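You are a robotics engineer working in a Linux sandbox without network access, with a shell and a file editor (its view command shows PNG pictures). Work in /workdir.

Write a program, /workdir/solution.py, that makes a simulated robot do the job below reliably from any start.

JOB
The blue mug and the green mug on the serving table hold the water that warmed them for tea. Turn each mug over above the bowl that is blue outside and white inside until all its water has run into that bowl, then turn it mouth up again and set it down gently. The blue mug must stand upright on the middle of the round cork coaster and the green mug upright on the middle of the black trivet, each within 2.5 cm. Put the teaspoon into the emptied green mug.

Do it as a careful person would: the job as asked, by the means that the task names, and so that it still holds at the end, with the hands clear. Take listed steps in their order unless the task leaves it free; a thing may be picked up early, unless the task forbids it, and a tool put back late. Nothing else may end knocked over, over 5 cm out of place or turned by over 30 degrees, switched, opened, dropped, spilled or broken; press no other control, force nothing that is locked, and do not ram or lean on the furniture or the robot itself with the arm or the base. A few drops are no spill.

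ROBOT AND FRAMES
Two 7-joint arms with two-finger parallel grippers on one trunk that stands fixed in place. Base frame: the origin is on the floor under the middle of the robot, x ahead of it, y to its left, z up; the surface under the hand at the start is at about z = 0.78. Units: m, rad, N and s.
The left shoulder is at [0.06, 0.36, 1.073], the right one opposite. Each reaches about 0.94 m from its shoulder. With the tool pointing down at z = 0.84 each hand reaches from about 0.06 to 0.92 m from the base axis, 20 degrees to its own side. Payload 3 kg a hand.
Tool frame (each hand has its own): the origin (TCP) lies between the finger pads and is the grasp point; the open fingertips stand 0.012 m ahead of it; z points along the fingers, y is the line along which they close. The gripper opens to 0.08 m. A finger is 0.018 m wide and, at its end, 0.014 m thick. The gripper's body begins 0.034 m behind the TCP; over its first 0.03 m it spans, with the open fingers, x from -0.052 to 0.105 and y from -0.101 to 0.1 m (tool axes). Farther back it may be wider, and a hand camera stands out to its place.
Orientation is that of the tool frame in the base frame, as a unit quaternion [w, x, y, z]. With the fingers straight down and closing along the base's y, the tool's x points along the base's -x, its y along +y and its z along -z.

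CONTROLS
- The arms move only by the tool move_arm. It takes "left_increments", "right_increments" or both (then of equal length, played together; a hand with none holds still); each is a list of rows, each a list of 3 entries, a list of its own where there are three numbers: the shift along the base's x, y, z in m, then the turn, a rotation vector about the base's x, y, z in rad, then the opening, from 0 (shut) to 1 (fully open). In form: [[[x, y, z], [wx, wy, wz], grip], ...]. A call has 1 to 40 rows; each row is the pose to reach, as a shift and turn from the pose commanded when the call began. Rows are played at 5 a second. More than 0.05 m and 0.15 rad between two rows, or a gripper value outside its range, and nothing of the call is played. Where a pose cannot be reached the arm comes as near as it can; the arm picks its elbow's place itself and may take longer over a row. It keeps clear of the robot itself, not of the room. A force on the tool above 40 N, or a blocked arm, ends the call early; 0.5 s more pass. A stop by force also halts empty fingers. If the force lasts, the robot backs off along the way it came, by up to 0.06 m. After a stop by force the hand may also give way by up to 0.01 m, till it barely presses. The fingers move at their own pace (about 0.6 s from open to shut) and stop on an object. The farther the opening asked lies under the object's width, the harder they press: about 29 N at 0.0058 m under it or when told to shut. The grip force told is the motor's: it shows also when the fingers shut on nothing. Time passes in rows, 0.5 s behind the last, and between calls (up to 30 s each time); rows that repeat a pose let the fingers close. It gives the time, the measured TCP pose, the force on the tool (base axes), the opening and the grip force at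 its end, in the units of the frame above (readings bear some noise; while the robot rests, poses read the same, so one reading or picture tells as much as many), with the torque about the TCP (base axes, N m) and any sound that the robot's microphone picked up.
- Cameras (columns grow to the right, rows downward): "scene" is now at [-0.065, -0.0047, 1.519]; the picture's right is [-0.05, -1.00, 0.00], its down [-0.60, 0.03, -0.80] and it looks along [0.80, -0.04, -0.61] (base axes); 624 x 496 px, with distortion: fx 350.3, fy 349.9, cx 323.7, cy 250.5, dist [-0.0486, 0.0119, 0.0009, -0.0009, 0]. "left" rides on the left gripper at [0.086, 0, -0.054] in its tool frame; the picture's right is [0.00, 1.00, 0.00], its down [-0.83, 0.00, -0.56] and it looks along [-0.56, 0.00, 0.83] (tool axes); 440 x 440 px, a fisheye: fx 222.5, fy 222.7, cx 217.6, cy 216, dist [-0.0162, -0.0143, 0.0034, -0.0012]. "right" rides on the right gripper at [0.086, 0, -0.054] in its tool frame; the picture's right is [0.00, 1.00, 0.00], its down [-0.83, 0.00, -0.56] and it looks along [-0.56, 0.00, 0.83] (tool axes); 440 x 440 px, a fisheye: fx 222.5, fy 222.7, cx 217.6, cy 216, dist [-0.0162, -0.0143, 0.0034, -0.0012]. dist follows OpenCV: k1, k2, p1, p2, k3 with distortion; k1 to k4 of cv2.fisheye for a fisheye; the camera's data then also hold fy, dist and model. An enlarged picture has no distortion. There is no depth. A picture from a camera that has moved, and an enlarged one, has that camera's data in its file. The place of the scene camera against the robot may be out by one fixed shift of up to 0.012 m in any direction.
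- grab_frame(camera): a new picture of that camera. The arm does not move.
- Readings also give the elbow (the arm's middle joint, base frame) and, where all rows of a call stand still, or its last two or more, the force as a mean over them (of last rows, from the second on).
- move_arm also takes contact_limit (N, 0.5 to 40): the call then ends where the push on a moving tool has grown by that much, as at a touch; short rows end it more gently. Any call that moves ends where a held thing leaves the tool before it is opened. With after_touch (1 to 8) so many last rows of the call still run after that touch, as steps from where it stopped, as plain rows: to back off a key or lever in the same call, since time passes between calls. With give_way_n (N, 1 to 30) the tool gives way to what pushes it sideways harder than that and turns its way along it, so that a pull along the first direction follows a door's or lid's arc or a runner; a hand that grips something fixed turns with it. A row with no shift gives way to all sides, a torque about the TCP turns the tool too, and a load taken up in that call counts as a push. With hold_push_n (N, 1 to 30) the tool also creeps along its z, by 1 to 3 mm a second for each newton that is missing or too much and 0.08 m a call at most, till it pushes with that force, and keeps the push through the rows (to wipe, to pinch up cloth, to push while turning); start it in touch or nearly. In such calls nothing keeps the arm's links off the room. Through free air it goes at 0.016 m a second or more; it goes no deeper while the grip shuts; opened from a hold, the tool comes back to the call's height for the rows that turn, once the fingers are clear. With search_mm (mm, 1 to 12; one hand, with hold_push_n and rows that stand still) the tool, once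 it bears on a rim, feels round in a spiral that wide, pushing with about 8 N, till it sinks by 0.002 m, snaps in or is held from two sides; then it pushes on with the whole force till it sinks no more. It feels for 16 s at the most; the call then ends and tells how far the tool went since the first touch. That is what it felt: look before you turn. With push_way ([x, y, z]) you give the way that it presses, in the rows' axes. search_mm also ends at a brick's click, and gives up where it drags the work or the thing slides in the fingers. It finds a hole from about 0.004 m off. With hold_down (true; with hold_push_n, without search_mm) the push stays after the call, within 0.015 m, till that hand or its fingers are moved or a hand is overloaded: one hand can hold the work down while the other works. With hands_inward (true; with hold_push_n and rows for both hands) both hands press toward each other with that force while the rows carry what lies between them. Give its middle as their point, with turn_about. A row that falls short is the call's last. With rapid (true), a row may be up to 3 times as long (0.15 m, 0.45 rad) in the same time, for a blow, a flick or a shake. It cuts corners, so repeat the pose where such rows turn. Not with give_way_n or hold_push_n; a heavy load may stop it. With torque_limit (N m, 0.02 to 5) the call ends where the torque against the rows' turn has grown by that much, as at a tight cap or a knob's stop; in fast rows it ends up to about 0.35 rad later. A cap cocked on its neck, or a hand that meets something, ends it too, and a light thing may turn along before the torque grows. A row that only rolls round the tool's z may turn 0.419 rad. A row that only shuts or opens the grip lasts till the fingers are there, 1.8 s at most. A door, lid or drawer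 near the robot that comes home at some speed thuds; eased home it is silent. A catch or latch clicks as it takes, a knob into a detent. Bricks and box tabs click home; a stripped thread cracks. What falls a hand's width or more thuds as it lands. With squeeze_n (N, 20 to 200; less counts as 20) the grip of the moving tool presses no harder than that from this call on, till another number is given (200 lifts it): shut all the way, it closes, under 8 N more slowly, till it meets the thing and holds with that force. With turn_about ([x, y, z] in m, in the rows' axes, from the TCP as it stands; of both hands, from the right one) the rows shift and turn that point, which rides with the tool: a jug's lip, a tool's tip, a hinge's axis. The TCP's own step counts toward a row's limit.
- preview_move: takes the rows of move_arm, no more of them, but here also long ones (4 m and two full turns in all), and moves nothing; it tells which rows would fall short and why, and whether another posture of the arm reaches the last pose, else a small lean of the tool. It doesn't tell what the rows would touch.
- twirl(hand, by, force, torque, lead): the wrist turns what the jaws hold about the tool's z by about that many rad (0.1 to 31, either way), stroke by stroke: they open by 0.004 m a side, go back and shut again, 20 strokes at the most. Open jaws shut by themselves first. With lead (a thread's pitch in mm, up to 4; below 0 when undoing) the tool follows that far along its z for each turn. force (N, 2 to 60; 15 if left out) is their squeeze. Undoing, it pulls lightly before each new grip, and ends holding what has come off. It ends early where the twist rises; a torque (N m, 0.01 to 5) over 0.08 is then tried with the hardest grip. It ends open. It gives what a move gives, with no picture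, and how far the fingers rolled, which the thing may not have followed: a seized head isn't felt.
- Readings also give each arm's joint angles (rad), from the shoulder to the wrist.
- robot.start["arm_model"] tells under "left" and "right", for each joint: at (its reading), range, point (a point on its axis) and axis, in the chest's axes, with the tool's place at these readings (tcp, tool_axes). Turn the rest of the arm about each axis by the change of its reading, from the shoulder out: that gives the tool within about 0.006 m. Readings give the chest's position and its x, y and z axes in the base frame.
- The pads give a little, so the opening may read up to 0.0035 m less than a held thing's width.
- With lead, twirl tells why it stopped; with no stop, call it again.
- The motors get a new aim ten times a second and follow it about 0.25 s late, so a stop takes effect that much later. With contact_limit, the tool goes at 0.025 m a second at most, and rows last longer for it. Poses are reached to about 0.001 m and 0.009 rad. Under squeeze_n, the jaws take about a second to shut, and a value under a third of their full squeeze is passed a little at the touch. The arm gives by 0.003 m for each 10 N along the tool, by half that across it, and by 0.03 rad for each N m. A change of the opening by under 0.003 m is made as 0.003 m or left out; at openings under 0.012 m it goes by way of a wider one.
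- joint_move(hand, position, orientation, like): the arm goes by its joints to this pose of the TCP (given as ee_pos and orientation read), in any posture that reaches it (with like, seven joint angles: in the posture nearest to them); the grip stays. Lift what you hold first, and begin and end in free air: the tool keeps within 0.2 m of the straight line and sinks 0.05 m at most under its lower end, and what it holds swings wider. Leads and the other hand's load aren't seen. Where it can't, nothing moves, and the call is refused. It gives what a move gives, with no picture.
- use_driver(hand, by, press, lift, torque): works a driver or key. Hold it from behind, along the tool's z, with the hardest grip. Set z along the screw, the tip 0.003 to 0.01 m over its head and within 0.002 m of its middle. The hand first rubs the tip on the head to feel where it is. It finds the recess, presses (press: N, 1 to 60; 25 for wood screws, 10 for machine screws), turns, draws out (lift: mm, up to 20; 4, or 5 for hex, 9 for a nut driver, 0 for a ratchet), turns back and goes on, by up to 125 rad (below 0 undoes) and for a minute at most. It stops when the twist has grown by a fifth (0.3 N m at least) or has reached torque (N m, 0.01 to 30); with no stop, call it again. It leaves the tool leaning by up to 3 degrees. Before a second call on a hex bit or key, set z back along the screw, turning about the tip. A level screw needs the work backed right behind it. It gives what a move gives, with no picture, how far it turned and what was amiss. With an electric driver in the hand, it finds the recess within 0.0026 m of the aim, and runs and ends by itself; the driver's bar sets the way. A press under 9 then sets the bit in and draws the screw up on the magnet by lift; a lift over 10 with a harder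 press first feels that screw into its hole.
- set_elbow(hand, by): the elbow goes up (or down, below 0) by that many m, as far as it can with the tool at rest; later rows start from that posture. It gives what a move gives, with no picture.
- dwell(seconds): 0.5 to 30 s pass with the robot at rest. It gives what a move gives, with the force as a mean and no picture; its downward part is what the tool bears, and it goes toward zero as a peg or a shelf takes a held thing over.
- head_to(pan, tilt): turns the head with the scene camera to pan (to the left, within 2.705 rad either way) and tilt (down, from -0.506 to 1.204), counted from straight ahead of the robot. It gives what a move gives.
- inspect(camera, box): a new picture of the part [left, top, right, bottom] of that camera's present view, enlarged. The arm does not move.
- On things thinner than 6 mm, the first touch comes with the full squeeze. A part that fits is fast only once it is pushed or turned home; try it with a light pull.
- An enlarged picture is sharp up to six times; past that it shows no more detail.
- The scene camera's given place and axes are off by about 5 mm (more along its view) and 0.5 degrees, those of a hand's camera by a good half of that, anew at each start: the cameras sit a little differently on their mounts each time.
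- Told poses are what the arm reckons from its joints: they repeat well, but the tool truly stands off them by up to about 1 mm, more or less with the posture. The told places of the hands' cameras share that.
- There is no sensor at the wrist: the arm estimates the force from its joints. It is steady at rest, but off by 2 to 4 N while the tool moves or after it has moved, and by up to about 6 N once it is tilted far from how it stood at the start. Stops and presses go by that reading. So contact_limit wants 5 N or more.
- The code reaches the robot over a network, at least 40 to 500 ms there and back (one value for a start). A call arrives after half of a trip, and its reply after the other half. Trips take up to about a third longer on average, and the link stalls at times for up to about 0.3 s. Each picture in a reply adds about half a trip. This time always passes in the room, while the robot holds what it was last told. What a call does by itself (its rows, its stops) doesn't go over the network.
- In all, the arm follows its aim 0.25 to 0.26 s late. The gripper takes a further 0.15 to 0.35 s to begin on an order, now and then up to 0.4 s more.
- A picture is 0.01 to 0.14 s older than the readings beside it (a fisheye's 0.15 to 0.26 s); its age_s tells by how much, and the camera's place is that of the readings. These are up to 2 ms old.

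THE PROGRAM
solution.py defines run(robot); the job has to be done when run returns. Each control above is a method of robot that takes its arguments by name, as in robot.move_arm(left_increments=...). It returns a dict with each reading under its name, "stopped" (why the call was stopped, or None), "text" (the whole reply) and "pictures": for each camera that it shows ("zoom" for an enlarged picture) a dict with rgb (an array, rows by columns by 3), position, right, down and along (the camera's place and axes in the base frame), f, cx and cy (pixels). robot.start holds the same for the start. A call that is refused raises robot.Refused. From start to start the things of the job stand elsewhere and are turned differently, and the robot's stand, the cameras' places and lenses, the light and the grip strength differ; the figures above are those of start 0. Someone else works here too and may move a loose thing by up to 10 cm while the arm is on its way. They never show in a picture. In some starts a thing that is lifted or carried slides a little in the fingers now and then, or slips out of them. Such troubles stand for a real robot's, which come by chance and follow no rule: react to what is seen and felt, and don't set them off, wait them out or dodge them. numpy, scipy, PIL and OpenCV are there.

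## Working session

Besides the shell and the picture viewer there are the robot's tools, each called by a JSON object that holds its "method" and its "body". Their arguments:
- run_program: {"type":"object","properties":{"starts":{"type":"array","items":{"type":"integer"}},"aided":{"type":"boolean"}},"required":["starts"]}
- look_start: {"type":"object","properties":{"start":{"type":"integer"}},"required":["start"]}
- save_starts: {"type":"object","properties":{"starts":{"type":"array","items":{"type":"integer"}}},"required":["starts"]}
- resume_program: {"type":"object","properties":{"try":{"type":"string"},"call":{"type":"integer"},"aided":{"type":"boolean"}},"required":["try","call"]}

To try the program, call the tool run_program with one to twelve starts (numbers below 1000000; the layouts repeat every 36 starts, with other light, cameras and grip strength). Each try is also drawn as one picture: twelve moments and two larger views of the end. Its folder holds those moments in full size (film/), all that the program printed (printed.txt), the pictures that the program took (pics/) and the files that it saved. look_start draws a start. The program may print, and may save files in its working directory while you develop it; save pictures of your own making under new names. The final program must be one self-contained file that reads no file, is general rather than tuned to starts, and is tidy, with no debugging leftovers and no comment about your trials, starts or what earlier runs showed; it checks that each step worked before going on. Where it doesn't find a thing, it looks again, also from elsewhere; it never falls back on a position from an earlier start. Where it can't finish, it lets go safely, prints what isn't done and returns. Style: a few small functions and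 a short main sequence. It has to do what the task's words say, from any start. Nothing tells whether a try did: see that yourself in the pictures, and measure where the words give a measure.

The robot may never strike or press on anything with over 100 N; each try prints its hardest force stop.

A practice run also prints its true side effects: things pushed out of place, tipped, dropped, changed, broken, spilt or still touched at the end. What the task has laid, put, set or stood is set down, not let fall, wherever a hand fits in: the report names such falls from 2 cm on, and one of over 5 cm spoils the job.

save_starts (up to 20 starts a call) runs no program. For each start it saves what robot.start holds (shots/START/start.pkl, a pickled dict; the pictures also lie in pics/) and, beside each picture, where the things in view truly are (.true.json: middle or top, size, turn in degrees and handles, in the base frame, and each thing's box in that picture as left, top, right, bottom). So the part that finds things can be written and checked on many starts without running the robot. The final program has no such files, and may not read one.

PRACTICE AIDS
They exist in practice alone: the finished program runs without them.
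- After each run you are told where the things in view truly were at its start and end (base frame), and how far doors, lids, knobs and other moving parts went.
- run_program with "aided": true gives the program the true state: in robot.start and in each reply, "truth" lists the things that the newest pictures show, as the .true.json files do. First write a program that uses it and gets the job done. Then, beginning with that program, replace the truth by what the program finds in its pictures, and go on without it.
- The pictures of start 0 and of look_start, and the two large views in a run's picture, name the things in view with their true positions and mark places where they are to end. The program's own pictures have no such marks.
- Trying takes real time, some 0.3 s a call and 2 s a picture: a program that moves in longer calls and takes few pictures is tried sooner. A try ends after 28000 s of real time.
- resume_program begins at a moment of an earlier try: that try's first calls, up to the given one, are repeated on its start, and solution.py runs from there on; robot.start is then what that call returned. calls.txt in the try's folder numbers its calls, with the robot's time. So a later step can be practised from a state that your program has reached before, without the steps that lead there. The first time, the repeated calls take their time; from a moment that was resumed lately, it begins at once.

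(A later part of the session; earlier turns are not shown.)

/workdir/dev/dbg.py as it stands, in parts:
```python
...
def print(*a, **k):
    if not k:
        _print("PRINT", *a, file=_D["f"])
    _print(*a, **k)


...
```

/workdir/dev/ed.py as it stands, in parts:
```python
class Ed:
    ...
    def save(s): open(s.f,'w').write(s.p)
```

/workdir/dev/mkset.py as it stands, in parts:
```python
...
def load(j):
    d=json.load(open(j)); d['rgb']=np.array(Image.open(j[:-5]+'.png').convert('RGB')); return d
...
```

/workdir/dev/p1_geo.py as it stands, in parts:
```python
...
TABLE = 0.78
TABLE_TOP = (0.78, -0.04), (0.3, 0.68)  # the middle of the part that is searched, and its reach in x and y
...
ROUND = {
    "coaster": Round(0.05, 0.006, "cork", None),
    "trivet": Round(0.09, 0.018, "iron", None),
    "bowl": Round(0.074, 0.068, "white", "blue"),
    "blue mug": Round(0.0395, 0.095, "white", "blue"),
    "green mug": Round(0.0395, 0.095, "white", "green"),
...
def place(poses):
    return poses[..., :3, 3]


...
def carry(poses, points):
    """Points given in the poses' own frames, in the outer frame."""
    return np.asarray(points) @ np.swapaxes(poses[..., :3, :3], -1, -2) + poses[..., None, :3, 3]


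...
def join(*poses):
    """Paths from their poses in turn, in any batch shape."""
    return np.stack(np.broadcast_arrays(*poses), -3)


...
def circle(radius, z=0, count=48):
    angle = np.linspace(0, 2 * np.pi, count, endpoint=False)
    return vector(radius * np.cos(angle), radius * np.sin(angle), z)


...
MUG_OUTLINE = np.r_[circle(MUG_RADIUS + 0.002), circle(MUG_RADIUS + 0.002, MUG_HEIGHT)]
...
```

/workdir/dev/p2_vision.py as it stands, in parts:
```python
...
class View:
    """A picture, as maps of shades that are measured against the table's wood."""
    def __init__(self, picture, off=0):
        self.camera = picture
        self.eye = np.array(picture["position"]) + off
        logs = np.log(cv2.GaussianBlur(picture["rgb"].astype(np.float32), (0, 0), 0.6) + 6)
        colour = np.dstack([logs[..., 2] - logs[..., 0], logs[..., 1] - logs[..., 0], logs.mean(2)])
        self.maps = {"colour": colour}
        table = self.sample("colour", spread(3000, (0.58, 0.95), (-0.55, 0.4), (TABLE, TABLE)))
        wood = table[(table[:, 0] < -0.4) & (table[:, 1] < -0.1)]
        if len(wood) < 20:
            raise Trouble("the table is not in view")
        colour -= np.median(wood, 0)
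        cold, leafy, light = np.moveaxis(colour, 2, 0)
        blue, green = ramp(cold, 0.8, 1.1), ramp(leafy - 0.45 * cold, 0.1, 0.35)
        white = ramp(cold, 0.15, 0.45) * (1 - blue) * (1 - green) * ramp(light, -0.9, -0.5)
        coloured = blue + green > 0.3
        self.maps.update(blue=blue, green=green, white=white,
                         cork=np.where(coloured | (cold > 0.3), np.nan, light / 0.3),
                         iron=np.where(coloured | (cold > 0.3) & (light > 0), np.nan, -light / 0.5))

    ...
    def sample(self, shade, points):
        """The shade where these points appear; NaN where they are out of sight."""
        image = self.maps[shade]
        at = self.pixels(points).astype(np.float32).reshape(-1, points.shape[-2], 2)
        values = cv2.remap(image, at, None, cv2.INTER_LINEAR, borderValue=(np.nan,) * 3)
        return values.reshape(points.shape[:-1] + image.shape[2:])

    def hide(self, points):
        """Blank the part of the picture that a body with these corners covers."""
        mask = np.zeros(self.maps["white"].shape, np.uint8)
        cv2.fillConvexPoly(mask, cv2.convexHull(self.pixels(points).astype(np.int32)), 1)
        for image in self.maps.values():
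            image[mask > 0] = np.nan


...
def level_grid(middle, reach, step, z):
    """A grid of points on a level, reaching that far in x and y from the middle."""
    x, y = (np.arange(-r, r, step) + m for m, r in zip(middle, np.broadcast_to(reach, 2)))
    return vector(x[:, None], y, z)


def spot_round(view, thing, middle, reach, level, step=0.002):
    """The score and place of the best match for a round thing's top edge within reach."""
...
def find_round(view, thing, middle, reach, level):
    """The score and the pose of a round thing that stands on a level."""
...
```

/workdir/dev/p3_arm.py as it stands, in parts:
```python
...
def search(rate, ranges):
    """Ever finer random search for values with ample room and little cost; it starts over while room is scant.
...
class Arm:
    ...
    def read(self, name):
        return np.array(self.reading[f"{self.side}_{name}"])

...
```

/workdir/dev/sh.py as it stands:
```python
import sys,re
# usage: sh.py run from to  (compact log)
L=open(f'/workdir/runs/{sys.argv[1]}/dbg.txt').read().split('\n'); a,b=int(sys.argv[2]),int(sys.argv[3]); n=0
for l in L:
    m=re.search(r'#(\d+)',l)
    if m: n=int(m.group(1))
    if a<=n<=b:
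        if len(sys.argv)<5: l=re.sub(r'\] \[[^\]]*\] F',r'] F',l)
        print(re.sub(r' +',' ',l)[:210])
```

```bash
cd /workdir/dev; cat truth.py; cat mkset.py | head -50; cat > ck.py <<'EOF'
import pickle,sys,glob,json,re
from PIL import Image
exec(''.join(open('/workdir/dev/'+f).read() for f in ['p1_geo.py','p2_vision.py','p3_arm.py','p4_job.py']))
np.set_printoptions(precision=3,suppress=True,linewidth=200)
S=[]
for d in sorted(glob.glob('/workdir/runs/0*')):
    try: L=pickle.load(open(d+'/log.pkl','rb')); T=open(d+'/dbg.txt').read()
    except Exception: continue
    for e in L:
        if len(e)!=8 or e[1]!='held': continue
        n,_,name,tool,b,new,truth,pic=e
        m=re.search(rf'#{n} find coaster \S+ \[([^\]]*)\]',T)
        if m: S.append(dict(tag=f'{d[14:]}:{n}',tool=tool,held=new,pic=pic[1],at=np.array(m.group(1).split(),float)))
pickle.dump(S,open('cork.pkl','wb')); print(len(S),[s['tag'] for s in S])
EOF
python3 ck.py
```

```text
import json,glob,pickle,numpy as np
def things(s):
    out=[]
    for c in ['scene','left','right']:
        for t in json.load(open(f'/workdir/shots/{s}/pics/000_{c}.true.json'))['things']:
            t={k:v for k,v in t.items() if k!='box'}
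            if t not in out: out.append(t)
    return out
def start(s): return pickle.load(open(f'/workdir/shots/{s}/start.pkl','rb'))
import pickle,glob,json,re,os
exec(''.join(open('/workdir/dev/'+f).read() for f in ['p1_geo.py','p2_vision.py','p3_arm.py','p4_job.py']))
from PIL import Image
def load(j):
    d=json.load(open(j)); d['rgb']=np.array(Image.open(j[:-5]+'.png').convert('RGB')); return d
def toolof(p):
    C=np.array([p['right'],p['down'],p['along']]).T
    a=np.radians(34); M=np.array([[0,1,0],[-np.cos(a),0,-np.sin(a)],[-np.sin(a),0,np.cos(a)]]).T
    T=np.eye(4); T[:3,:3]=C@M.T; T[:3,3]=np.array(p['position'])-T[:3,:3]@CAMERA; return T
S=[]
for run in sorted(glob.glob('/workdir/runs/02[56]_start*')):
    rows=[]
    if '025_' in run:
        for l in open(run+'/printed.txt'):
            if l[:2] in('b ','g '):
                for m in re.finditer(r'(LOST[^(]*\([^(]*)?\((-?\d+),(-?\d+),t(\d+)\)',l):
                    rows.append((l[0],.040,int(m[2]),int(m[3]),int(m[4]),bool(m[1])))
    else:
        for l in open(run+'/ex.txt'):
            w=l.split(); rows.append((w[0],int(w[3])/1e3,int(w[6]),int(w[7]),int(w[8]),len(w)>10))
    for side,c in(('left','b'),('right','g')):
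        p0=load(run+f'/pics/000_{side}.json'); err=find_mount_error(View(p0),toolof(p0))
        R=[r for r in rows if r[0]==c]
        js=sorted(glob.glob(run+f'/pics/*_{side}.json'))[1:]
        ps=[(j,toolof(json.load(open(j)))) for j in js]
        ps=[(j,T) for j,T in ps[1:] if T[2,3]>.915]
        for (j,T),r in zip(ps,R):
            if r[5]: break
            p=load(j); dip=np.arcsin(-T[2,2]); t=np.radians(r[4])
            hx,hz=r[2]/1e3,r[3]/1e3+.055-r[1]
            mug=frame(place(T)+(hx,0,hz),(0,t,0))@frame((.071,0,-.055))
            G=inv(mug)@T
            S.append(dict(tag=j[14:],name='blue mug' if c=='b' else 'green mug',pic=p,tool=T,err=err,true=(-G[0,3],G[2,3],dip-t),odd=r[4]>6 or abs(r[3])>5))
for run in sorted(glob.glob('/workdir/runs/02[3]_start*')+glob.glob('/workdir/runs/018_start*')):
    for n,_,name,tool,before,new,truth,(cam,pic) in pickle.load(open(run+'/log.pkl','rb')):
        if name not in MATS: continue
        ts=[t for t in truth if t['name']=='mug']; t=min(ts,key=lambda t:norm(np.array(t['centre'])-place(tool)))
        if t['tilt']>8: 
            G=inv(new); tr=(-G[0,3],G[2,3],np.arcsin(-G[2,2]))
        else:
            y=np.radians(t['yaw']); G=inv(frame(t['handles'][0],(0,0,y+np.pi))@frame(turn=(0,np.radians(t['tilt']),0))@frame((.071,0,-.055)))@tool; tr=(-G[0,3],G[2,3],np.arcsin(-G[2,2]))
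        p0=load(run+f'/pics/000_{cam}.json'); err=find_mount_error(View(p0),toolof(p0))
        S.append(dict(tag=f'{run[14:]}:{n}',name=name,pic=pic,tool=tool,err=err,true=tr,odd=True))
        d=difference(tool,toolof(pic))
print(len(S),sum(s['odd'] for s in S),d)
pickle.dump(S,open('/workdir/dev/held.pkl','wb'))
14 ['012_start1:33', '012_start2:30', '012_start24:32', '018_start1:28', '018_start24:29', '018_start3:32', '018_start40:30', '023_start10:30', '023_start21:32', '023_start6:29', '023_start7:39', '023_start9:28', '023_start9:53', '023_start9:78']
```

```bash
cd /workdir/dev; cat > ck2.py <<'EOF'
import pickle,sys,glob,json,re
from PIL import Image
exec(''.join(open('/workdir/dev/'+f).read() for f in ['p1_geo.py','p2_vision.py','p3_arm.py','p4_job.py']))
np.set_printoptions(precision=2,suppress=True,linewidth=200)
S=pickle.load(open('cork.pkl','rb'))
rows=[]
for s in S:
    v=View(s['pic']); v.hide(carry(s['tool']@s['held'],MUG_OUTLINE))
    g=level_grid(s['at'][:2],.1,.001,TABLE+.006)
    v.maps['rgb']=s['pic']['rgb'].astype(np.float32)
    c=v.sample('colour',g); rgb=v.sample('rgb',g)
    light=v.maps['colour'][...,2]; v.maps['grain']=cv2.GaussianBlur(np.abs(light-cv2.GaussianBlur(light,(0,0),2)),(0,0),1.5)
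    gr=v.sample('grain',g)
    r=norm(g[...,:2]-s['at'][:2],axis=-1); i,o=r<.044,(r>.056)&(r<.07)
    print(s['tag'],np.nanmedian(c[i],0),np.nanpercentile(c[o],[10,50,90],0).T.ravel(),'grain',np.nanpercentile(gr[i],[10,50])*100,np.nanpercentile(gr[o],[50,90])*100)
    f=lambda a:np.repeat(np.clip(np.nan_to_num(a),0,255)[...,None],3,2)
    rows.append(np.concatenate([np.nan_to_num(rgb),f(128+c[...,2]*200),f(128+c[...,0]*300),f(gr*4000)],0))
Image.fromarray(np.concatenate(rows[4:],1).astype(np.uint8)).save('/tmp/m.png')
EOF
python3 ck2.py
```

```text
012_start1:33 [0.06 0.05 0.38] [0.04 0.2  0.34 0.01 0.06 0.12 0.17 0.26 0.42] grain [2.27 3.37] [0.57 1.03]
012_start2:30 [0.06 0.05 0.4 ] [ 0.02  0.09  0.22 -0.    0.02  0.07  0.05  0.16  0.32] grain [2.52 3.62] [0.93 5.66]
012_start24:32 [0.03 0.03 0.38] [0.02 0.13 0.28 0.   0.04 0.1  0.16 0.26 0.38] grain [3.28 4.71] [0.89 1.57]
018_start1:28 [0.06 0.05 0.25] [0.04 0.14 0.32 0.01 0.03 0.11 0.01 0.1  0.27] grain [2.25 3.43] [0.6  1.26]
018_start24:29 [0.02 0.03 0.35] [0.02 0.12 0.29 0.   0.03 0.1  0.14 0.23 0.36] grain [3.27 4.77] [0.85 1.51]
018_start3:32 [0.08 0.06 0.42] [0.15 0.25 0.53 0.04 0.09 0.2  0.15 0.3  0.42] grain [3.37 4.85] [0.9  3.65]
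018_start40:30 [0.03 0.04 0.4 ] [-0.02  0.07  0.21 -0.01  0.02  0.07  0.09  0.24  0.35] grain [3.67 5.26] [1.09 1.62]
023_start10:30 [0.04 0.03 0.42] [0.05 0.21 0.37 0.   0.06 0.13 0.11 0.26 0.55] grain [3.97 5.7 ] [1.25 2.45]
023_start21:32 [0.08 0.05 0.35] [0.08 0.16 0.33 0.02 0.05 0.11 0.1  0.19 0.34] grain [3.7  5.32] [0.89 1.43]
023_start6:29 [0.05 0.05 0.46] [0.14 0.25 0.35 0.04 0.09 0.12 0.28 0.43 0.5 ] grain [2.8  4.09] [0.61 1.27]
023_start7:39 [0.05 0.04 0.46] [0.08 0.25 0.83 0.01 0.08 0.33 0.23 0.39 0.62] grain [3.32 4.89] [0.89 3.53]
023_start9:28 [0.09 0.06 0.44] [0.15 0.24 0.44 0.05 0.09 0.17 0.29 0.37 0.54] grain [3.55 5.28] [1.13 3.05]
023_start9:53 [0.09 0.06 0.41] [0.16 0.25 0.44 0.05 0.09 0.17 0.28 0.35 0.5 ] grain [3.5  5.31] [1.07 3.28]
023_start9:78 [0.09 0.06 0.42] [0.16 0.25 0.44 0.05 0.09 0.17 0.28 0.36 0.52] grain [3.54 5.31] [1.06 3.2 ]
```

View /tmp/m.png

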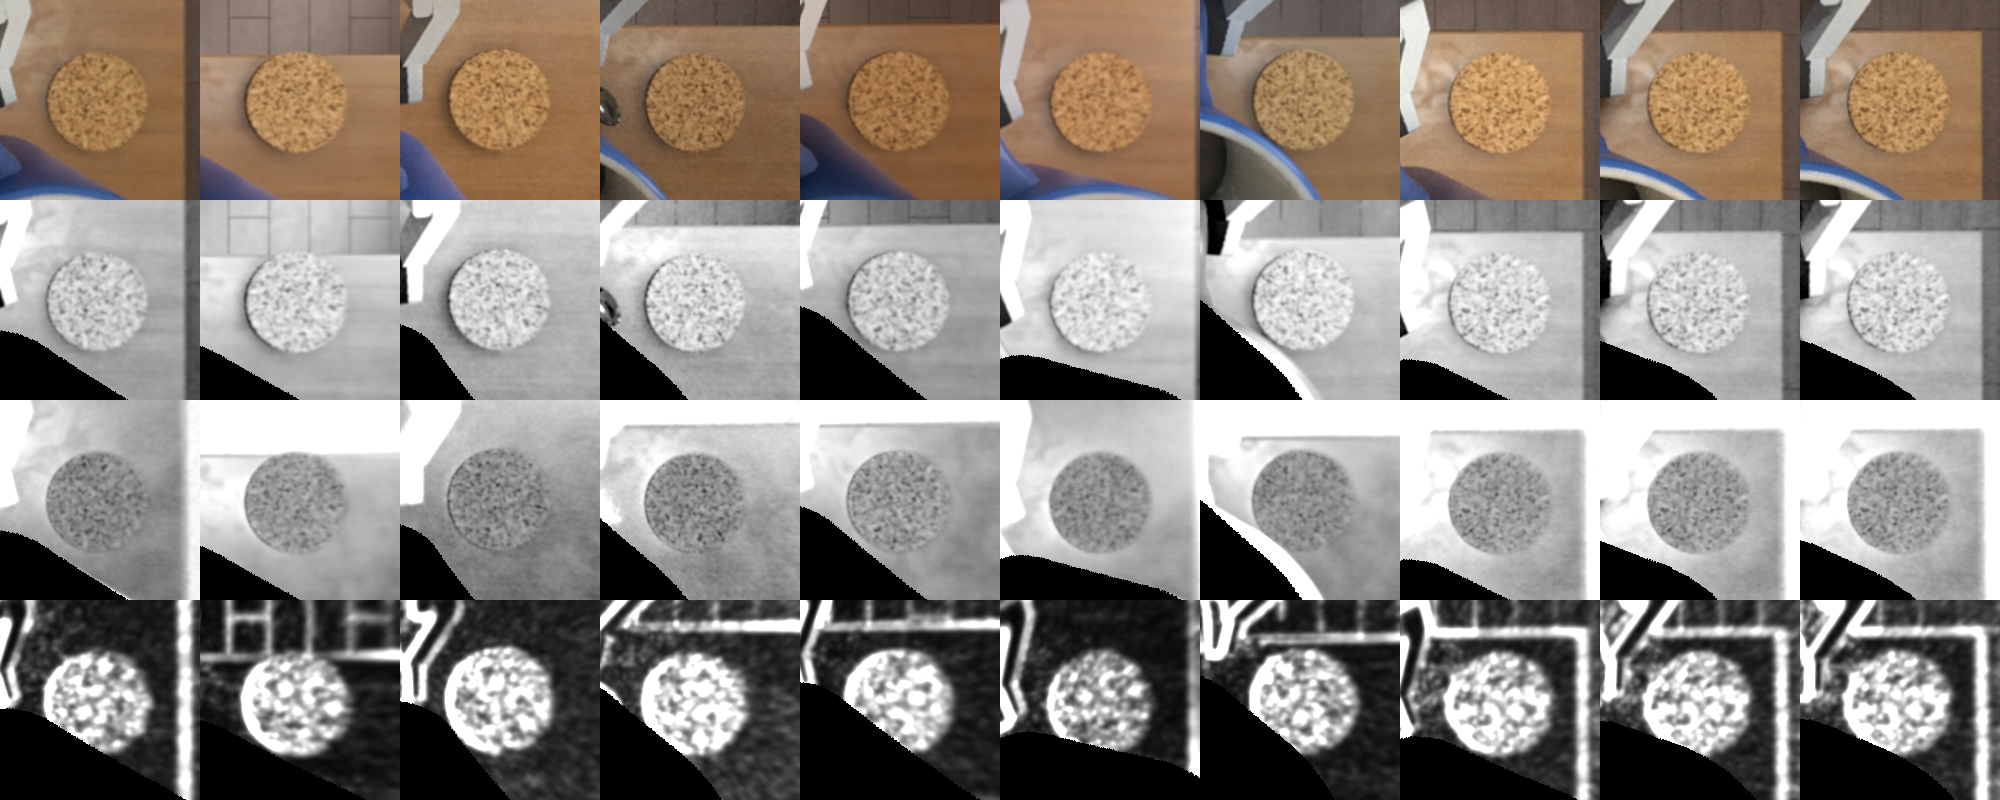

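```bash
cd /workdir/dev; cat > ck3.py <<'EOF'
import pickle,sys,glob,json,re
from PIL import Image
src=''.join(open('/workdir/dev/'+f).read() for f in ['p1_geo.py','p2_vision.py','p3_arm.py','p4_job.py'])
old='cork=np.where(coloured | (cold > 0.3), np.nan, light / 0.3)'
np.set_printoptions(precision=2,suppress=True,linewidth=200) if 'np' in dir() else 0
def load(j):
    import numpy as np
    d=json.load(open(j)); d['rgb']=np.array(Image.open(j[:-5]+'.png').convert('RGB')); return d
S=pickle.load(open('cork.pkl','rb'))
Z=[]
for d in sorted(glob.glob('/workdir/runs/0*/dbg.txt')):
    d=d[:-8]; m=re.search(r'find coaster (0\.[6-9]\d) \[([^\]]*)\]',open(d+'/dbg.txt').read())
    zs=sorted(glob.glob(d+'/pics/*_zoom.json'))[:3]
    if m and len(zs)==3: Z.append((d,[load(z) for z in zs],m.group(2)))
for new in sys.argv[1:]:
    exec(src.replace(old,'cork='+new)); np.set_printoptions(precision=2,suppress=True,linewidth=200)
    T=ROUND['coaster']; out=[]
    for s in S:
        v=View(s['pic']); v.hide(carry(s['tool']@s['held'],MUG_OUTLINE))
        a=spot_round(v,T,s['at'][:2],.14,TABLE)[0]; sc,p=find_round(v,T,s['at'][:2],.14,TABLE)
        v.hide(s['at']+circle(.03,.006)); v.hide(s['at']+circle(.06,.006)); f=find_round(v,T,s['at'][:2],.14,TABLE)[0]
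        out.append((a,sc,f,norm(place(p)-s['at'])*100))
    print(new); print(np.array(out).T)
    out=[]
    for d,zs,at in Z:
        at=np.array(at.split(),float); vs=[View(z) for z in zs]
        sc,p=max((find_round(v,T,*TABLE_TOP,TABLE) for v in vs),key=lambda m:m[0])
        for v in vs: v.hide(at+circle(.06,.006))
        out.append((sc,max(find_round(v,T,*TABLE_TOP,TABLE)[0] for v in vs),norm(place(p)-at)*100))
    print(np.array(out).T)
EOF
python3 ck3.py 'np.where(coloured | (cold > 0.3), np.nan, light / 0.3)' 'np.where(coloured | (cold > 0.5), np.nan, (light - cold) / 0.25)' 'np.where(coloured | (cold > 0.45), np.nan, (light - 1.3*cold) / 0.3)'  'np.where(coloured | (cold > 0.4), np.nan, (light - 1.0*cold) / 0.3)'
```

```text
np.where(coloured | (cold > 0.3), np.nan, light / 0.3)
[[0.47 0.74 0.54 0.56 0.47 0.44 0.69 0.4  0.59 0.39 0.42 0.32 0.28 0.32]
 [0.47 0.74 0.54 0.56 0.47 0.44 0.69 0.4  0.59 0.39 0.42 0.32 0.28 0.32]
 [0.   0.1  0.   0.   0.   0.11 0.15 0.   0.14 0.1  0.08 0.15 0.11 0.11]
 [0.11 0.09 0.13 0.34 0.2  0.3  0.06 0.43 0.15 0.27 0.42 0.27 0.22 0.23]]
[[0.92 0.95 0.92 0.86 0.93 0.93 0.86 0.88 0.96 0.85 0.83 0.91 0.91 0.93 0.92 0.86]
 [0.29 0.32 0.29 0.29 0.32 0.31 0.31 0.19 0.35 0.31 0.29 0.36 0.22 0.35 0.35 0.28]
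 [0.14 0.08 0.16 0.18 0.06 0.06 0.05 0.02 0.04 0.04 0.05 0.03 0.04 0.03 0.04 0.04]]
np.where(coloured | (cold > 0.5), np.nan, (light - cold) / 0.25)
[[0.81 0.9  0.91 0.88 0.89 0.83 0.83 0.93 0.92 0.92 0.83 0.84 0.86 0.84]
 [0.81 0.9  0.91 0.88 0.89 0.83 0.83 0.93 0.92 0.92 0.83 0.84 0.86 0.84]
 [0.15 0.18 0.33 0.19 0.31 0.32 0.31 0.15 0.32 0.18 0.15 0.31 0.29 0.31]
 [0.07 0.08 0.09 0.34 0.24 0.32 0.09 0.48 0.15 0.22 0.4  0.29 0.25 0.23]]
[[0.91 0.93 0.9  0.89 0.9  0.9  0.88 0.84 0.94 0.79 0.82 0.85 0.91 0.94 0.94 0.84]
 [0.38 0.39 0.35 0.43 0.35 0.33 0.45 0.35 0.35 0.36 0.43 0.35 0.4  0.39 0.35 0.4 ]
 [0.14 0.08 0.18 0.18 0.05 0.07 0.05 0.02 0.03 0.08 0.04 0.06 0.04 0.02 0.04 0.05]]
np.where(coloured | (cold > 0.45), np.nan, (light - 1.3*cold) / 0.3)
[[0.78 0.83 0.87 0.85 0.87 0.79 0.79 0.94 0.86 0.93 0.82 0.78 0.76 0.77]
 [0.78 0.81 0.83 0.85 0.87 0.79 0.79 0.94 0.86 0.93 0.82 0.78 0.76 0.77]
 [0.09 0.18 0.32 0.1  0.32 0.33 0.19 0.15 0.32 0.18 0.11 0.2  0.21 0.17]
 [0.06 0.13 0.1  0.35 0.24 0.35 0.08 0.5  0.15 0.21 0.39 0.29 0.25 0.22]]
[[0.81 0.86 0.77 0.82 0.81 0.77 0.81 0.75 0.81 0.67 0.8  0.72 0.83 0.82 0.88 0.76]
 [0.32 0.4  0.37 0.35 0.33 0.37 0.39 0.31 0.33 0.4  0.4  0.4  0.28 0.38 0.33 0.39]
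 [0.14 0.1  0.21 0.19 0.08 0.1  0.04 0.01 0.05 0.22 0.08 0.17 0.05 0.02 0.04 0.14]]
np.where(coloured | (cold > 0.4), np.nan, (light - 1.0*cold) / 0.3)
[[0.72 0.81 0.83 0.81 0.82 0.65 0.78 0.77 0.84 0.8  0.7  0.65 0.63 0.64]
 [0.72 0.81 0.83 0.81 0.82 0.65 0.78 0.77 0.84 0.8  0.7  0.65 0.63 0.64]
 [0.   0.13 0.23 0.   0.24 0.27 0.18 0.15 0.26 0.15 0.   0.15 0.16 0.17]
 [0.07 0.11 0.11 0.34 0.23 0.35 0.08 0.48 0.14 0.22 0.41 0.3  0.25 0.23]]
[[0.85 0.87 0.82 0.84 0.84 0.82 0.83 0.79 0.87 0.73 0.79 0.78 0.86 0.87 0.89 0.78]
 [0.31 0.32 0.32 0.35 0.33 0.32 0.37 0.29 0.32 0.26 0.29 0.26 0.26 0.38 0.26 0.36]
 [0.14 0.09 0.19 0.18 0.07 0.08 0.06 0.01 0.05 0.09 0.05 0.07 0.05 0.02 0.04 0.07]]
```

```bash
cd /workdir/dev; python3 sh.py 023_start21 33 999 | grep -v "joint\|move_" | awk '!/find/ || $4>0.42' | cut -c1-150 | head -120
```

```text
 #34 held blue mug [-18.297 0.236 88.58 ] dip 26.8 tilt 0 h 21 err [ 1.8 0.9 -0.8] yaw -159.0 tilt 0 z [0.806, 0.901]
 #45 find coaster 0.43 [0.623 0.268 0.78 ] h 0 err [-55. -88.2 -3. ] yaw 135.0 tilt 0 z [0.78, 0.786]
 #45 find trivet 0.75 [ 0.67 -0.347 0.78 ] h 0 err [-22.3 12.6 -9. ] yaw -11.0 tilt 0 z [0.78, 0.798]
 #45 find trivet 0.85 [ 0.67 -0.347 0.78 ] h 0 err [-22.3 12.6 -9. ] yaw -11.0 tilt 0 z [0.78, 0.798]
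 #45 find bowl 0.75 [0.889 0.091 0.78 ] h 0 err [-26.7 6.8 -34. ] yaw 173.0 tilt 0 z [0.78, 0.848]
 #45 find bowl 0.74 [0.889 0.091 0.78 ] h 0 err [-26.9 6.7 -34. ] yaw 173.0 tilt 0 z [0.78, 0.848]
 #45 find blue mug 0.97 [0.655 0.36 0.786] h 0 err [-20.6 2.5 -47. ] yaw -160.0 tilt 0 z [0.786, 0.881]
 #45 find blue mug 0.44 [0.655 0.36 0.786] h 0 err [-20.4 3.1 -47. ] yaw -160.0 tilt 0 z [0.786, 0.881]
 #45 find green mug 0.89 [ 0.732 -0.134 0.78 ] h 0 err [-20. 9.5 -47. ] yaw 180.0 tilt 0 z [0.78, 0.875]
 #45 find green mug 0.89 [ 0.732 -0.134 0.78 ] h 0 err [-19.9 9.6 -47. ] yaw 180.0 tilt 0 z [0.78, 0.875]
 #45 find teaspoon 0.62 [0.756 0.136 0.78 ] h 92 err [-21. 7. -7.] yaw 98.0 tilt 0 z [0.78, 0.794]
 #45 find teaspoon 0.59 [0.756 0.138 0.78 ] h 92 err [-21. 9. -7.] yaw 98.0 tilt 0 z [0.78, 0.794]
SURVEY unseen ['coaster'] ['blue mug 23', 'green mug 222']
PRINT Trying to empty the blue mug and stand it on the coaster: the coaster is nowhere to be seen.
 #56 find trivet 0.75 [ 0.67 -0.347 0.78 ] h 0 err [-22.3 12.6 -9. ] yaw -11.0 tilt 0 z [0.78, 0.798]
 #56 find trivet 0.85 [ 0.67 -0.347 0.78 ] h 0 err [-22.3 12.6 -9. ] yaw -11.0 tilt 0 z [0.78, 0.798]
 #56 find bowl 0.74 [0.889 0.091 0.78 ] h 0 err [-26.7 6.8 -34. ] yaw 173.0 tilt 0 z [0.78, 0.848]
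 #56 find bowl 0.73 [0.889 0.091 0.78 ] h 0 err [-26.8 6.8 -34. ] yaw 173.0 tilt 0 z [0.78, 0.848]
 #56 find blue mug 0.97 [0.655 0.36 0.786] h 0 err [-20.6 2.5 -47. ] yaw -160.0 tilt 0 z [0.786, 0.881]
 #56 find blue mug 0.46 [0.655 0.36 0.786] h 0 err [-20.4 3.1 -47. ] yaw -160.0 tilt 0 z [0.786, 0.881]
 #56 find green mug 0.89 [ 0.732 -0.134 0.78 ] h 0 err [-20. 9.5 -47. ] yaw 180.0 tilt 0 z [0.78, 0.875]
 #56 find green mug 0.89 [ 0.732 -0.134 0.78 ] h 0 err [-19.9 9.6 -47. ] yaw 180.0 tilt 0 z [0.78, 0.875]
 #56 find teaspoon 0.62 [0.756 0.136 0.78 ] h 92 err [-21. 7. -7.] yaw 98.0 tilt 0 z [0.78, 0.794]
 #56 find teaspoon 0.59 [0.748 0.138 0.78 ] h 100 err [-29. 9. -7.] yaw 98.0 tilt 0 z [0.78, 0.794]
SURVEY unseen ['coaster'] ['blue mug 23', 'green mug 222']
PRINT Trying to empty the blue mug and stand it on the coaster: the coaster is nowhere to be seen.
 #67 find trivet 0.75 [ 0.67 -0.347 0.78 ] h 0 err [-22.3 12.5 -9. ] yaw -11.0 tilt 0 z [0.78, 0.798]
 #67 find trivet 0.85 [ 0.67 -0.347 0.78 ] h 0 err [-22.3 12.6 -9. ] yaw -11.0 tilt 0 z [0.78, 0.798]
 #67 find bowl 0.75 [0.889 0.091 0.78 ] h 0 err [-26.7 6.8 -34. ] yaw 173.0 tilt 0 z [0.78, 0.848]
 #67 find bowl 0.74 [0.889 0.091 0.78 ] h 0 err [-26.8 6.8 -34. ] yaw 173.0 tilt 0 z [0.78, 0.848]
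 #67 find blue mug 0.97 [0.655 0.36 0.786] h 0 err [-20.6 2.5 -47. ] yaw -160.0 tilt 0 z [0.786, 0.881]
 #67 find blue mug 0.44 [0.655 0.36 0.786] h 0 err [-20.5 3.2 -47. ] yaw -160.0 tilt 0 z [0.786, 0.881]
 #67 find green mug 0.89 [ 0.732 -0.134 0.78 ] h 0 err [-20. 9.5 -47. ] yaw 180.0 tilt 0 z [0.78, 0.875]
 #67 find green mug 0.89 [ 0.732 -0.134 0.78 ] h 0 err [-19.9 9.6 -47. ] yaw 180.0 tilt 0 z [0.78, 0.875]
 #67 find teaspoon 0.62 [0.756 0.138 0.78 ] h 92 err [-21. 9. -7.] yaw 98.0 tilt 0 z [0.78, 0.794]
 #67 find teaspoon 0.59 [0.756 0.138 0.78 ] h 92 err [-21. 9. -7.] yaw 98.0 tilt 0 z [0.78, 0.794]
SURVEY unseen ['coaster'] ['blue mug 23', 'green mug 222']
PRINT Trying to empty the blue mug and stand it on the coaster: the coaster is nowhere to be seen.
 #78 find trivet 0.76 [ 0.67 -0.347 0.78 ] h 0 err [-22.3 12.6 -9. ] yaw -11.0 tilt 0 z [0.78, 0.798]
 #78 find trivet 0.85 [ 0.67 -0.347 0.78 ] h 0 err [-22.3 12.6 -9. ] yaw -11.0 tilt 0 z [0.78, 0.798]
 #78 find bowl 0.75 [0.889 0.091 0.78 ] h 0 err [-26.7 6.8 -34. ] yaw 173.0 tilt 0 z [0.78, 0.848]
 #78 find bowl 0.74 [0.889 0.091 0.78 ] h 0 err [-26.9 6.8 -34. ] yaw 173.0 tilt 0 z [0.78, 0.848]
 #78 find blue mug 0.97 [0.655 0.36 0.786] h 0 err [-20.6 2.5 -47. ] yaw -160.0 tilt 0 z [0.786, 0.881]
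 #78 find blue mug 0.44 [0.655 0.36 0.786] h 0 err [-20.4 3.1 -47. ] yaw -160.0 tilt 0 z [0.786, 0.881]
 #78 find green mug 0.89 [ 0.732 -0.134 0.78 ] h 0 err [-20. 9.5 -47. ] yaw 180.0 tilt 0 z [0.78, 0.875]
 #78 find green mug 0.89 [ 0.732 -0.134 0.78 ] h 0 err [-20. 9.6 -47. ] yaw 180.0 tilt 0 z [0.78, 0.875]
 #78 find teaspoon 0.62 [0.756 0.136 0.78 ] h 92 err [-21. 7. -7.] yaw 98.0 tilt 0 z [0.78, 0.794]
 #78 find teaspoon 0.59 [0.756 0.138 0.78 ] h 92 err [-21. 9. -7.] yaw 98.0 tilt 0 z [0.78, 0.794]
SURVEY unseen ['coaster'] ['blue mug 23', 'green mug 222']
PRINT Trying to empty the blue mug and stand it on the coaster: the coaster is nowhere to be seen.
 #89 find trivet 0.75 [ 0.67 -0.347 0.78 ] h 0 err [-22.3 12.6 -9. ] yaw -11.0 tilt 0 z [0.78, 0.798]
 #89 find trivet 0.85 [ 0.67 -0.347 0.78 ] h 0 err [-22.3 12.6 -9. ] yaw -11.0 tilt 0 z [0.78, 0.798]
 #89 find bowl 0.75 [0.889 0.091 0.78 ] h 0 err [-26.7 6.8 -34. ] yaw 173.0 tilt 0 z [0.78, 0.848]
 #89 find bowl 0.74 [0.889 0.091 0.78 ] h 0 err [-26.9 6.7 -34. ] yaw 173.0 tilt 0 z [0.78, 0.848]
 #89 find blue mug 0.97 [0.655 0.36 0.786] h 0 err [-20.6 2.5 -47. ] yaw -160.0 tilt 0 z [0.786, 0.881]
 #89 find blue mug 0.46 [0.655 0.36 0.786] h 0 err [-20.4 3.1 -47. ] yaw -160.0 tilt 0 z [0.786, 0.881]
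 #89 find green mug 0.89 [ 0.732 -0.134 0.78 ] h 0 err [-20. 9.5 -47. ] yaw 180.0 tilt 0 z [0.78, 0.875]
 #89 find green mug 0.89 [ 0.732 -0.134 0.78 ] h 0 err [-19.9 9.6 -47. ] yaw 180.0 tilt 0 z [0.78, 0.875]
 #89 find teaspoon 0.62 [0.756 0.136 0.78 ] h 92 err [-21. 7. -7.] yaw 98.0 tilt 0 z [0.78, 0.794]
 #89 find teaspoon 0.59 [0.756 0.138 0.78 ] h 92 err [-21. 9. -7.] yaw 98.0 tilt 0 z [0.78, 0.794]
SURVEY unseen ['coaster'] ['blue mug 23', 'green mug 222']
PRINT Trying to empty the blue mug and stand it on the coaster: the coaster is nowhere to be seen.
 #100 find trivet 0.75 [ 0.67 -0.347 0.78 ] h 0 err [-22.4 12.7 -9. ] yaw -11.0 tilt 0 z [0.78, 0.798]
 #100 find trivet 0.85 [ 0.67 -0.347 0.78 ] h 0 err [-22.3 12.6 -9. ] yaw -11.0 tilt 0 z [0.78, 0.798]
 #100 find bowl 0.75 [0.889 0.091 0.78 ] h 0 err [-26.7 6.8 -34. ] yaw 173.0 tilt 0 z [0.78, 0.848]
 #100 find bowl 0.73 [0.889 0.091 0.78 ] h 0 err [-26.8 6.8 -34. ] yaw 173.0 tilt 0 z [0.78, 0.848]
 #100 find blue mug 0.97 [0.655 0.36 0.786] h 0 err [-20.6 2.5 -47. ] yaw -160.0 tilt 0 z [0.786, 0.881]
 #100 find blue mug 0.44 [0.655 0.36 0.786] h 0 err [-20.5 3.1 -47. ] yaw -160.0 tilt 0 z [0.786, 0.881]
 #100 find green mug 0.89 [ 0.732 -0.134 0.78 ] h 0 err [-20. 9.5 -47. ] yaw 180.0 tilt 0 z [0.78, 0.875]
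 #100 find green mug 0.89 [ 0.732 -0.134 0.78 ] h 0 err [-19.9 9.6 -47. ] yaw 180.0 tilt 0 z [0.78, 0.875]
 #100 find teaspoon 0.62 [0.756 0.136 0.78 ] h 92 err [-21. 7. -7.] yaw 98.0 tilt 0 z [0.78, 0.794]
 #100 find teaspoon 0.59 [0.756 0.138 0.78 ] h 92 err [-21. 9. -7.] yaw 98.0 tilt 0 z [0.78, 0.794]
SURVEY unseen ['coaster'] ['blue mug 23', 'green mug 222']
 plan room 0.24 cost -0.18 [ 0.149 0.592 -0.91 0.451 1.343 2.772 0.822 2.694 0.026]
 #109 find green mug 0.89 [ 0.753 -0.143 0.78 ] h 0 err [ 0.8 0.7 -47. ] yaw 180.0 tilt 0 z [0.78, 0.875]
 look green mug off 22.5 heading 0.6
 #111 find green mug 0.89 [ 0.753 -0.144 0.78 ] h 0 err [ 0.8 0.5 -47. ] yaw 180.0 tilt 0 z [0.78, 0.875]
 look green mug off 0.9 heading 0.0
 #115 held green mug [-7.643 -0.187 89.312] dip 33.4 tilt 1 h -0 err [ 1. 0.7 -1. ] yaw 179.0 tilt 1 z [0.889, 0.985]
 plan room 0.23 cost -0.22 [ 0.15 -0.806 0.384 1.66 2.775 0.293 2.7 0.01 ]
 #119 held green mug [-6.884 -0.382 90.379] dip 33.7 tilt 19 h -3 err [ 2.2 0.1 -1.5] yaw 177.0 tilt 19 z [0.885, 1.002]
 #119 find bowl 0.54 [0.914 0.085 0.78 ] h 0 err [ -2.5 0.9 -34. ] yaw 173.0 tilt 0 z [0.78, 0.848]
 look bowl off 25.0 heading 0.0
 plan room 0.25 cost -0.19 [ 0.109 -0.769 0.37 1.598 2.75 0.334 2.653 0.02 ]
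 #122 held green mug [-7.564 -0.091 90.354] dip 33.5 tilt 19 h -2 err [ 2.6 0.8 -1.5] yaw 178.0 tilt 19 z [0.884, 1.001]
 #122 find bowl 0.58 [0.913 0.085 0.78 ] h 0 err [ -2.6 1.4 -34. ] yaw 173.0 tilt 0 z [0.78, 0.848]
 look bowl off 0.5 heading 0.0
 #127 held green mug [-11.101 -0.454 89.229] dip 31.2 tilt 2 h -16 err [ 1.3 -0.2 -1. ] yaw 164.0 tilt 2 z [0.881, 0.981]
 plan room 0.26 cost 0.03 [-0.009 -0.271]
 #129 held green mug [-15.619 -0.786 88.982] dip 28.7 tilt 3 h -15 err [ 2.1 0.5 -1.9] yaw 165.0 tilt 3 z [0.89, 0.992]
 #129 find trivet 0.71 [ 0.691 -0.362 0.78 ] h 0 err [-0.5 -1.9 -9. ] yaw -11.0 tilt 0 z [0.78, 0.798]
 look trivet off 26.1 heading 0.0
 #131 held green mug [-15.373 -0.721 90.99 ] dip 29.6 tilt 1 h -16 err [ 3.2 -0.3 -0.9] yaw 164.0 tilt 0 z [0.818, 0.914]
 #142 find coaster 0.43 [0.623 0.268 0.78 ] h 0 err [-55. -88.4 -3. ] yaw 135.0 tilt 0 z [0.78, 0.786]
 #142 find trivet 0.61 [ 0.67 -0.348 0.78 ] h 0 err [-22. 12.3 -9. ] yaw -11.0 tilt 0 z [0.78, 0.798]
 #142 find trivet 0.69 [ 0.67 -0.348 0.78 ] h 0 err [-21.9 12.4 -9. ] yaw -11.0 tilt 0 z [0.78, 0.798]
 #142 find bowl 0.75 [0.889 0.091 0.78 ] h 0 err [-26.7 6.8 -34. ] yaw 173.0 tilt 0 z [0.78, 0.848]
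 #142 find bowl 0.74 [0.889 0.091 0.78 ] h 0 err [-26.8 6.7 -34. ] yaw 173.0 tilt 0 z [0.78, 0.848]
 #142 find blue mug 0.97 [0.655 0.36 0.786] h 0 err [-20.6 2.5 -47. ] yaw -160.0 tilt 0 z [0.786, 0.881]
 #142 find blue mug 0.44 [0.655 0.36 0.786] h 0 err [-20.5 3.2 -47. ] yaw -160.0 tilt 0 z [0.786, 0.881]
 #142 find green mug 0.99 [ 0.671 -0.348 0.798] h 0 err [-16.9 13.7 -47. ] yaw 164.0 tilt 0 z [0.798, 0.893]
 #142 find green mug 1.00 [ 0.671 -0.348 0.798] h 0 err [-16.9 13.6 -47. ] yaw 164.0 tilt 0 z [0.798, 0.893]
 #142 find teaspoon 0.62 [0.756 0.138 0.78 ] h 92 err [-21. 9. -7.] yaw 98.0 tilt 0 z [0.78, 0.794]
 #142 find teaspoon 0.59 [0.756 0.138 0.78 ] h 92 err [-21. 9. -7.] yaw 98.0 tilt 0 z [0.78, 0.794]
SURVEY unseen ['coaster'] ['blue mug 23', 'green mug 1']
 plan room 0.22 cost 0.20 [-0.036 0.012 2.142 0.638 0.112 0.015 0.059 0.944]
 #154 find teaspoon 0.84 [0.778 0.13 0.78 ] h 100 err [ 1. 1. -7.] yaw 98.0 tilt 0 z [0.78, 0.794]
 look teaspoon off 23.4 heading 100.0
 #156 find teaspoon 0.83 [0.776 0.13 0.78 ] h 100 err [-1. 1. -7.] yaw 98.0 tilt 0 z [0.78, 0.794]
 look teaspoon off 2.0 heading 100.0
 #161 held teaspoon [ 1.15 0. 19.706] dip 57.3 tilt 0 h 54 err [-0.6 1.3 -0.4] yaw 51.0 tilt 19 z [0.796, 0.82]
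 #172 find coaster 0.43 [0.623 0.268 0.78 ] h 0 err [-54.9 -88.4 -3. ] yaw 135.0 tilt 0 z [0.78, 0.786]
 #172 find trivet 0.61 [ 0.67 -0.348 0.78 ] h 0 err [-22. 12.3 -9. ] yaw -11.0 tilt 0 z [0.78, 0.798]
 #172 find trivet 0.69 [ 0.67 -0.348 0.78 ] h 0 err [-21.9 12.3 -9. ] yaw -11.0 tilt 0 z [0.78, 0.798]
 #172 find bowl 0.74 [0.889 0.091 0.78 ] h 0 err [-26.7 6.8 -34. ] yaw 173.0 tilt 0 z [0.78, 0.848]
 #172 find bowl 0.73 [0.889 0.091 0.78 ] h 0 err [-26.8 6.8 -34. ] yaw 173.0 tilt 0 z [0.78, 0.848]
 #172 find blue mug 0.97 [0.655 0.36 0.786] h 0 err [-20.6 2.5 -47. ] yaw -160.0 tilt 0 z [0.786, 0.881]
 #172 find blue mug 0.44 [0.655 0.36 0.786] h 0 err [-20.5 3.2 -47. ] yaw -160.0 tilt 0 z [0.786, 0.881]
 #172 find green mug 0.99 [ 0.671 -0.348 0.798] h 0 err [-17. 13.7 -47. ] yaw 164.0 tilt 0 z [0.798, 0.893]
 #172 find green mug 1.00 [ 0.671 -0.348 0.798] h 0 err [-16.9 13.6 -47. ] yaw 164.0 tilt 0 z [0.798, 0.893]
```

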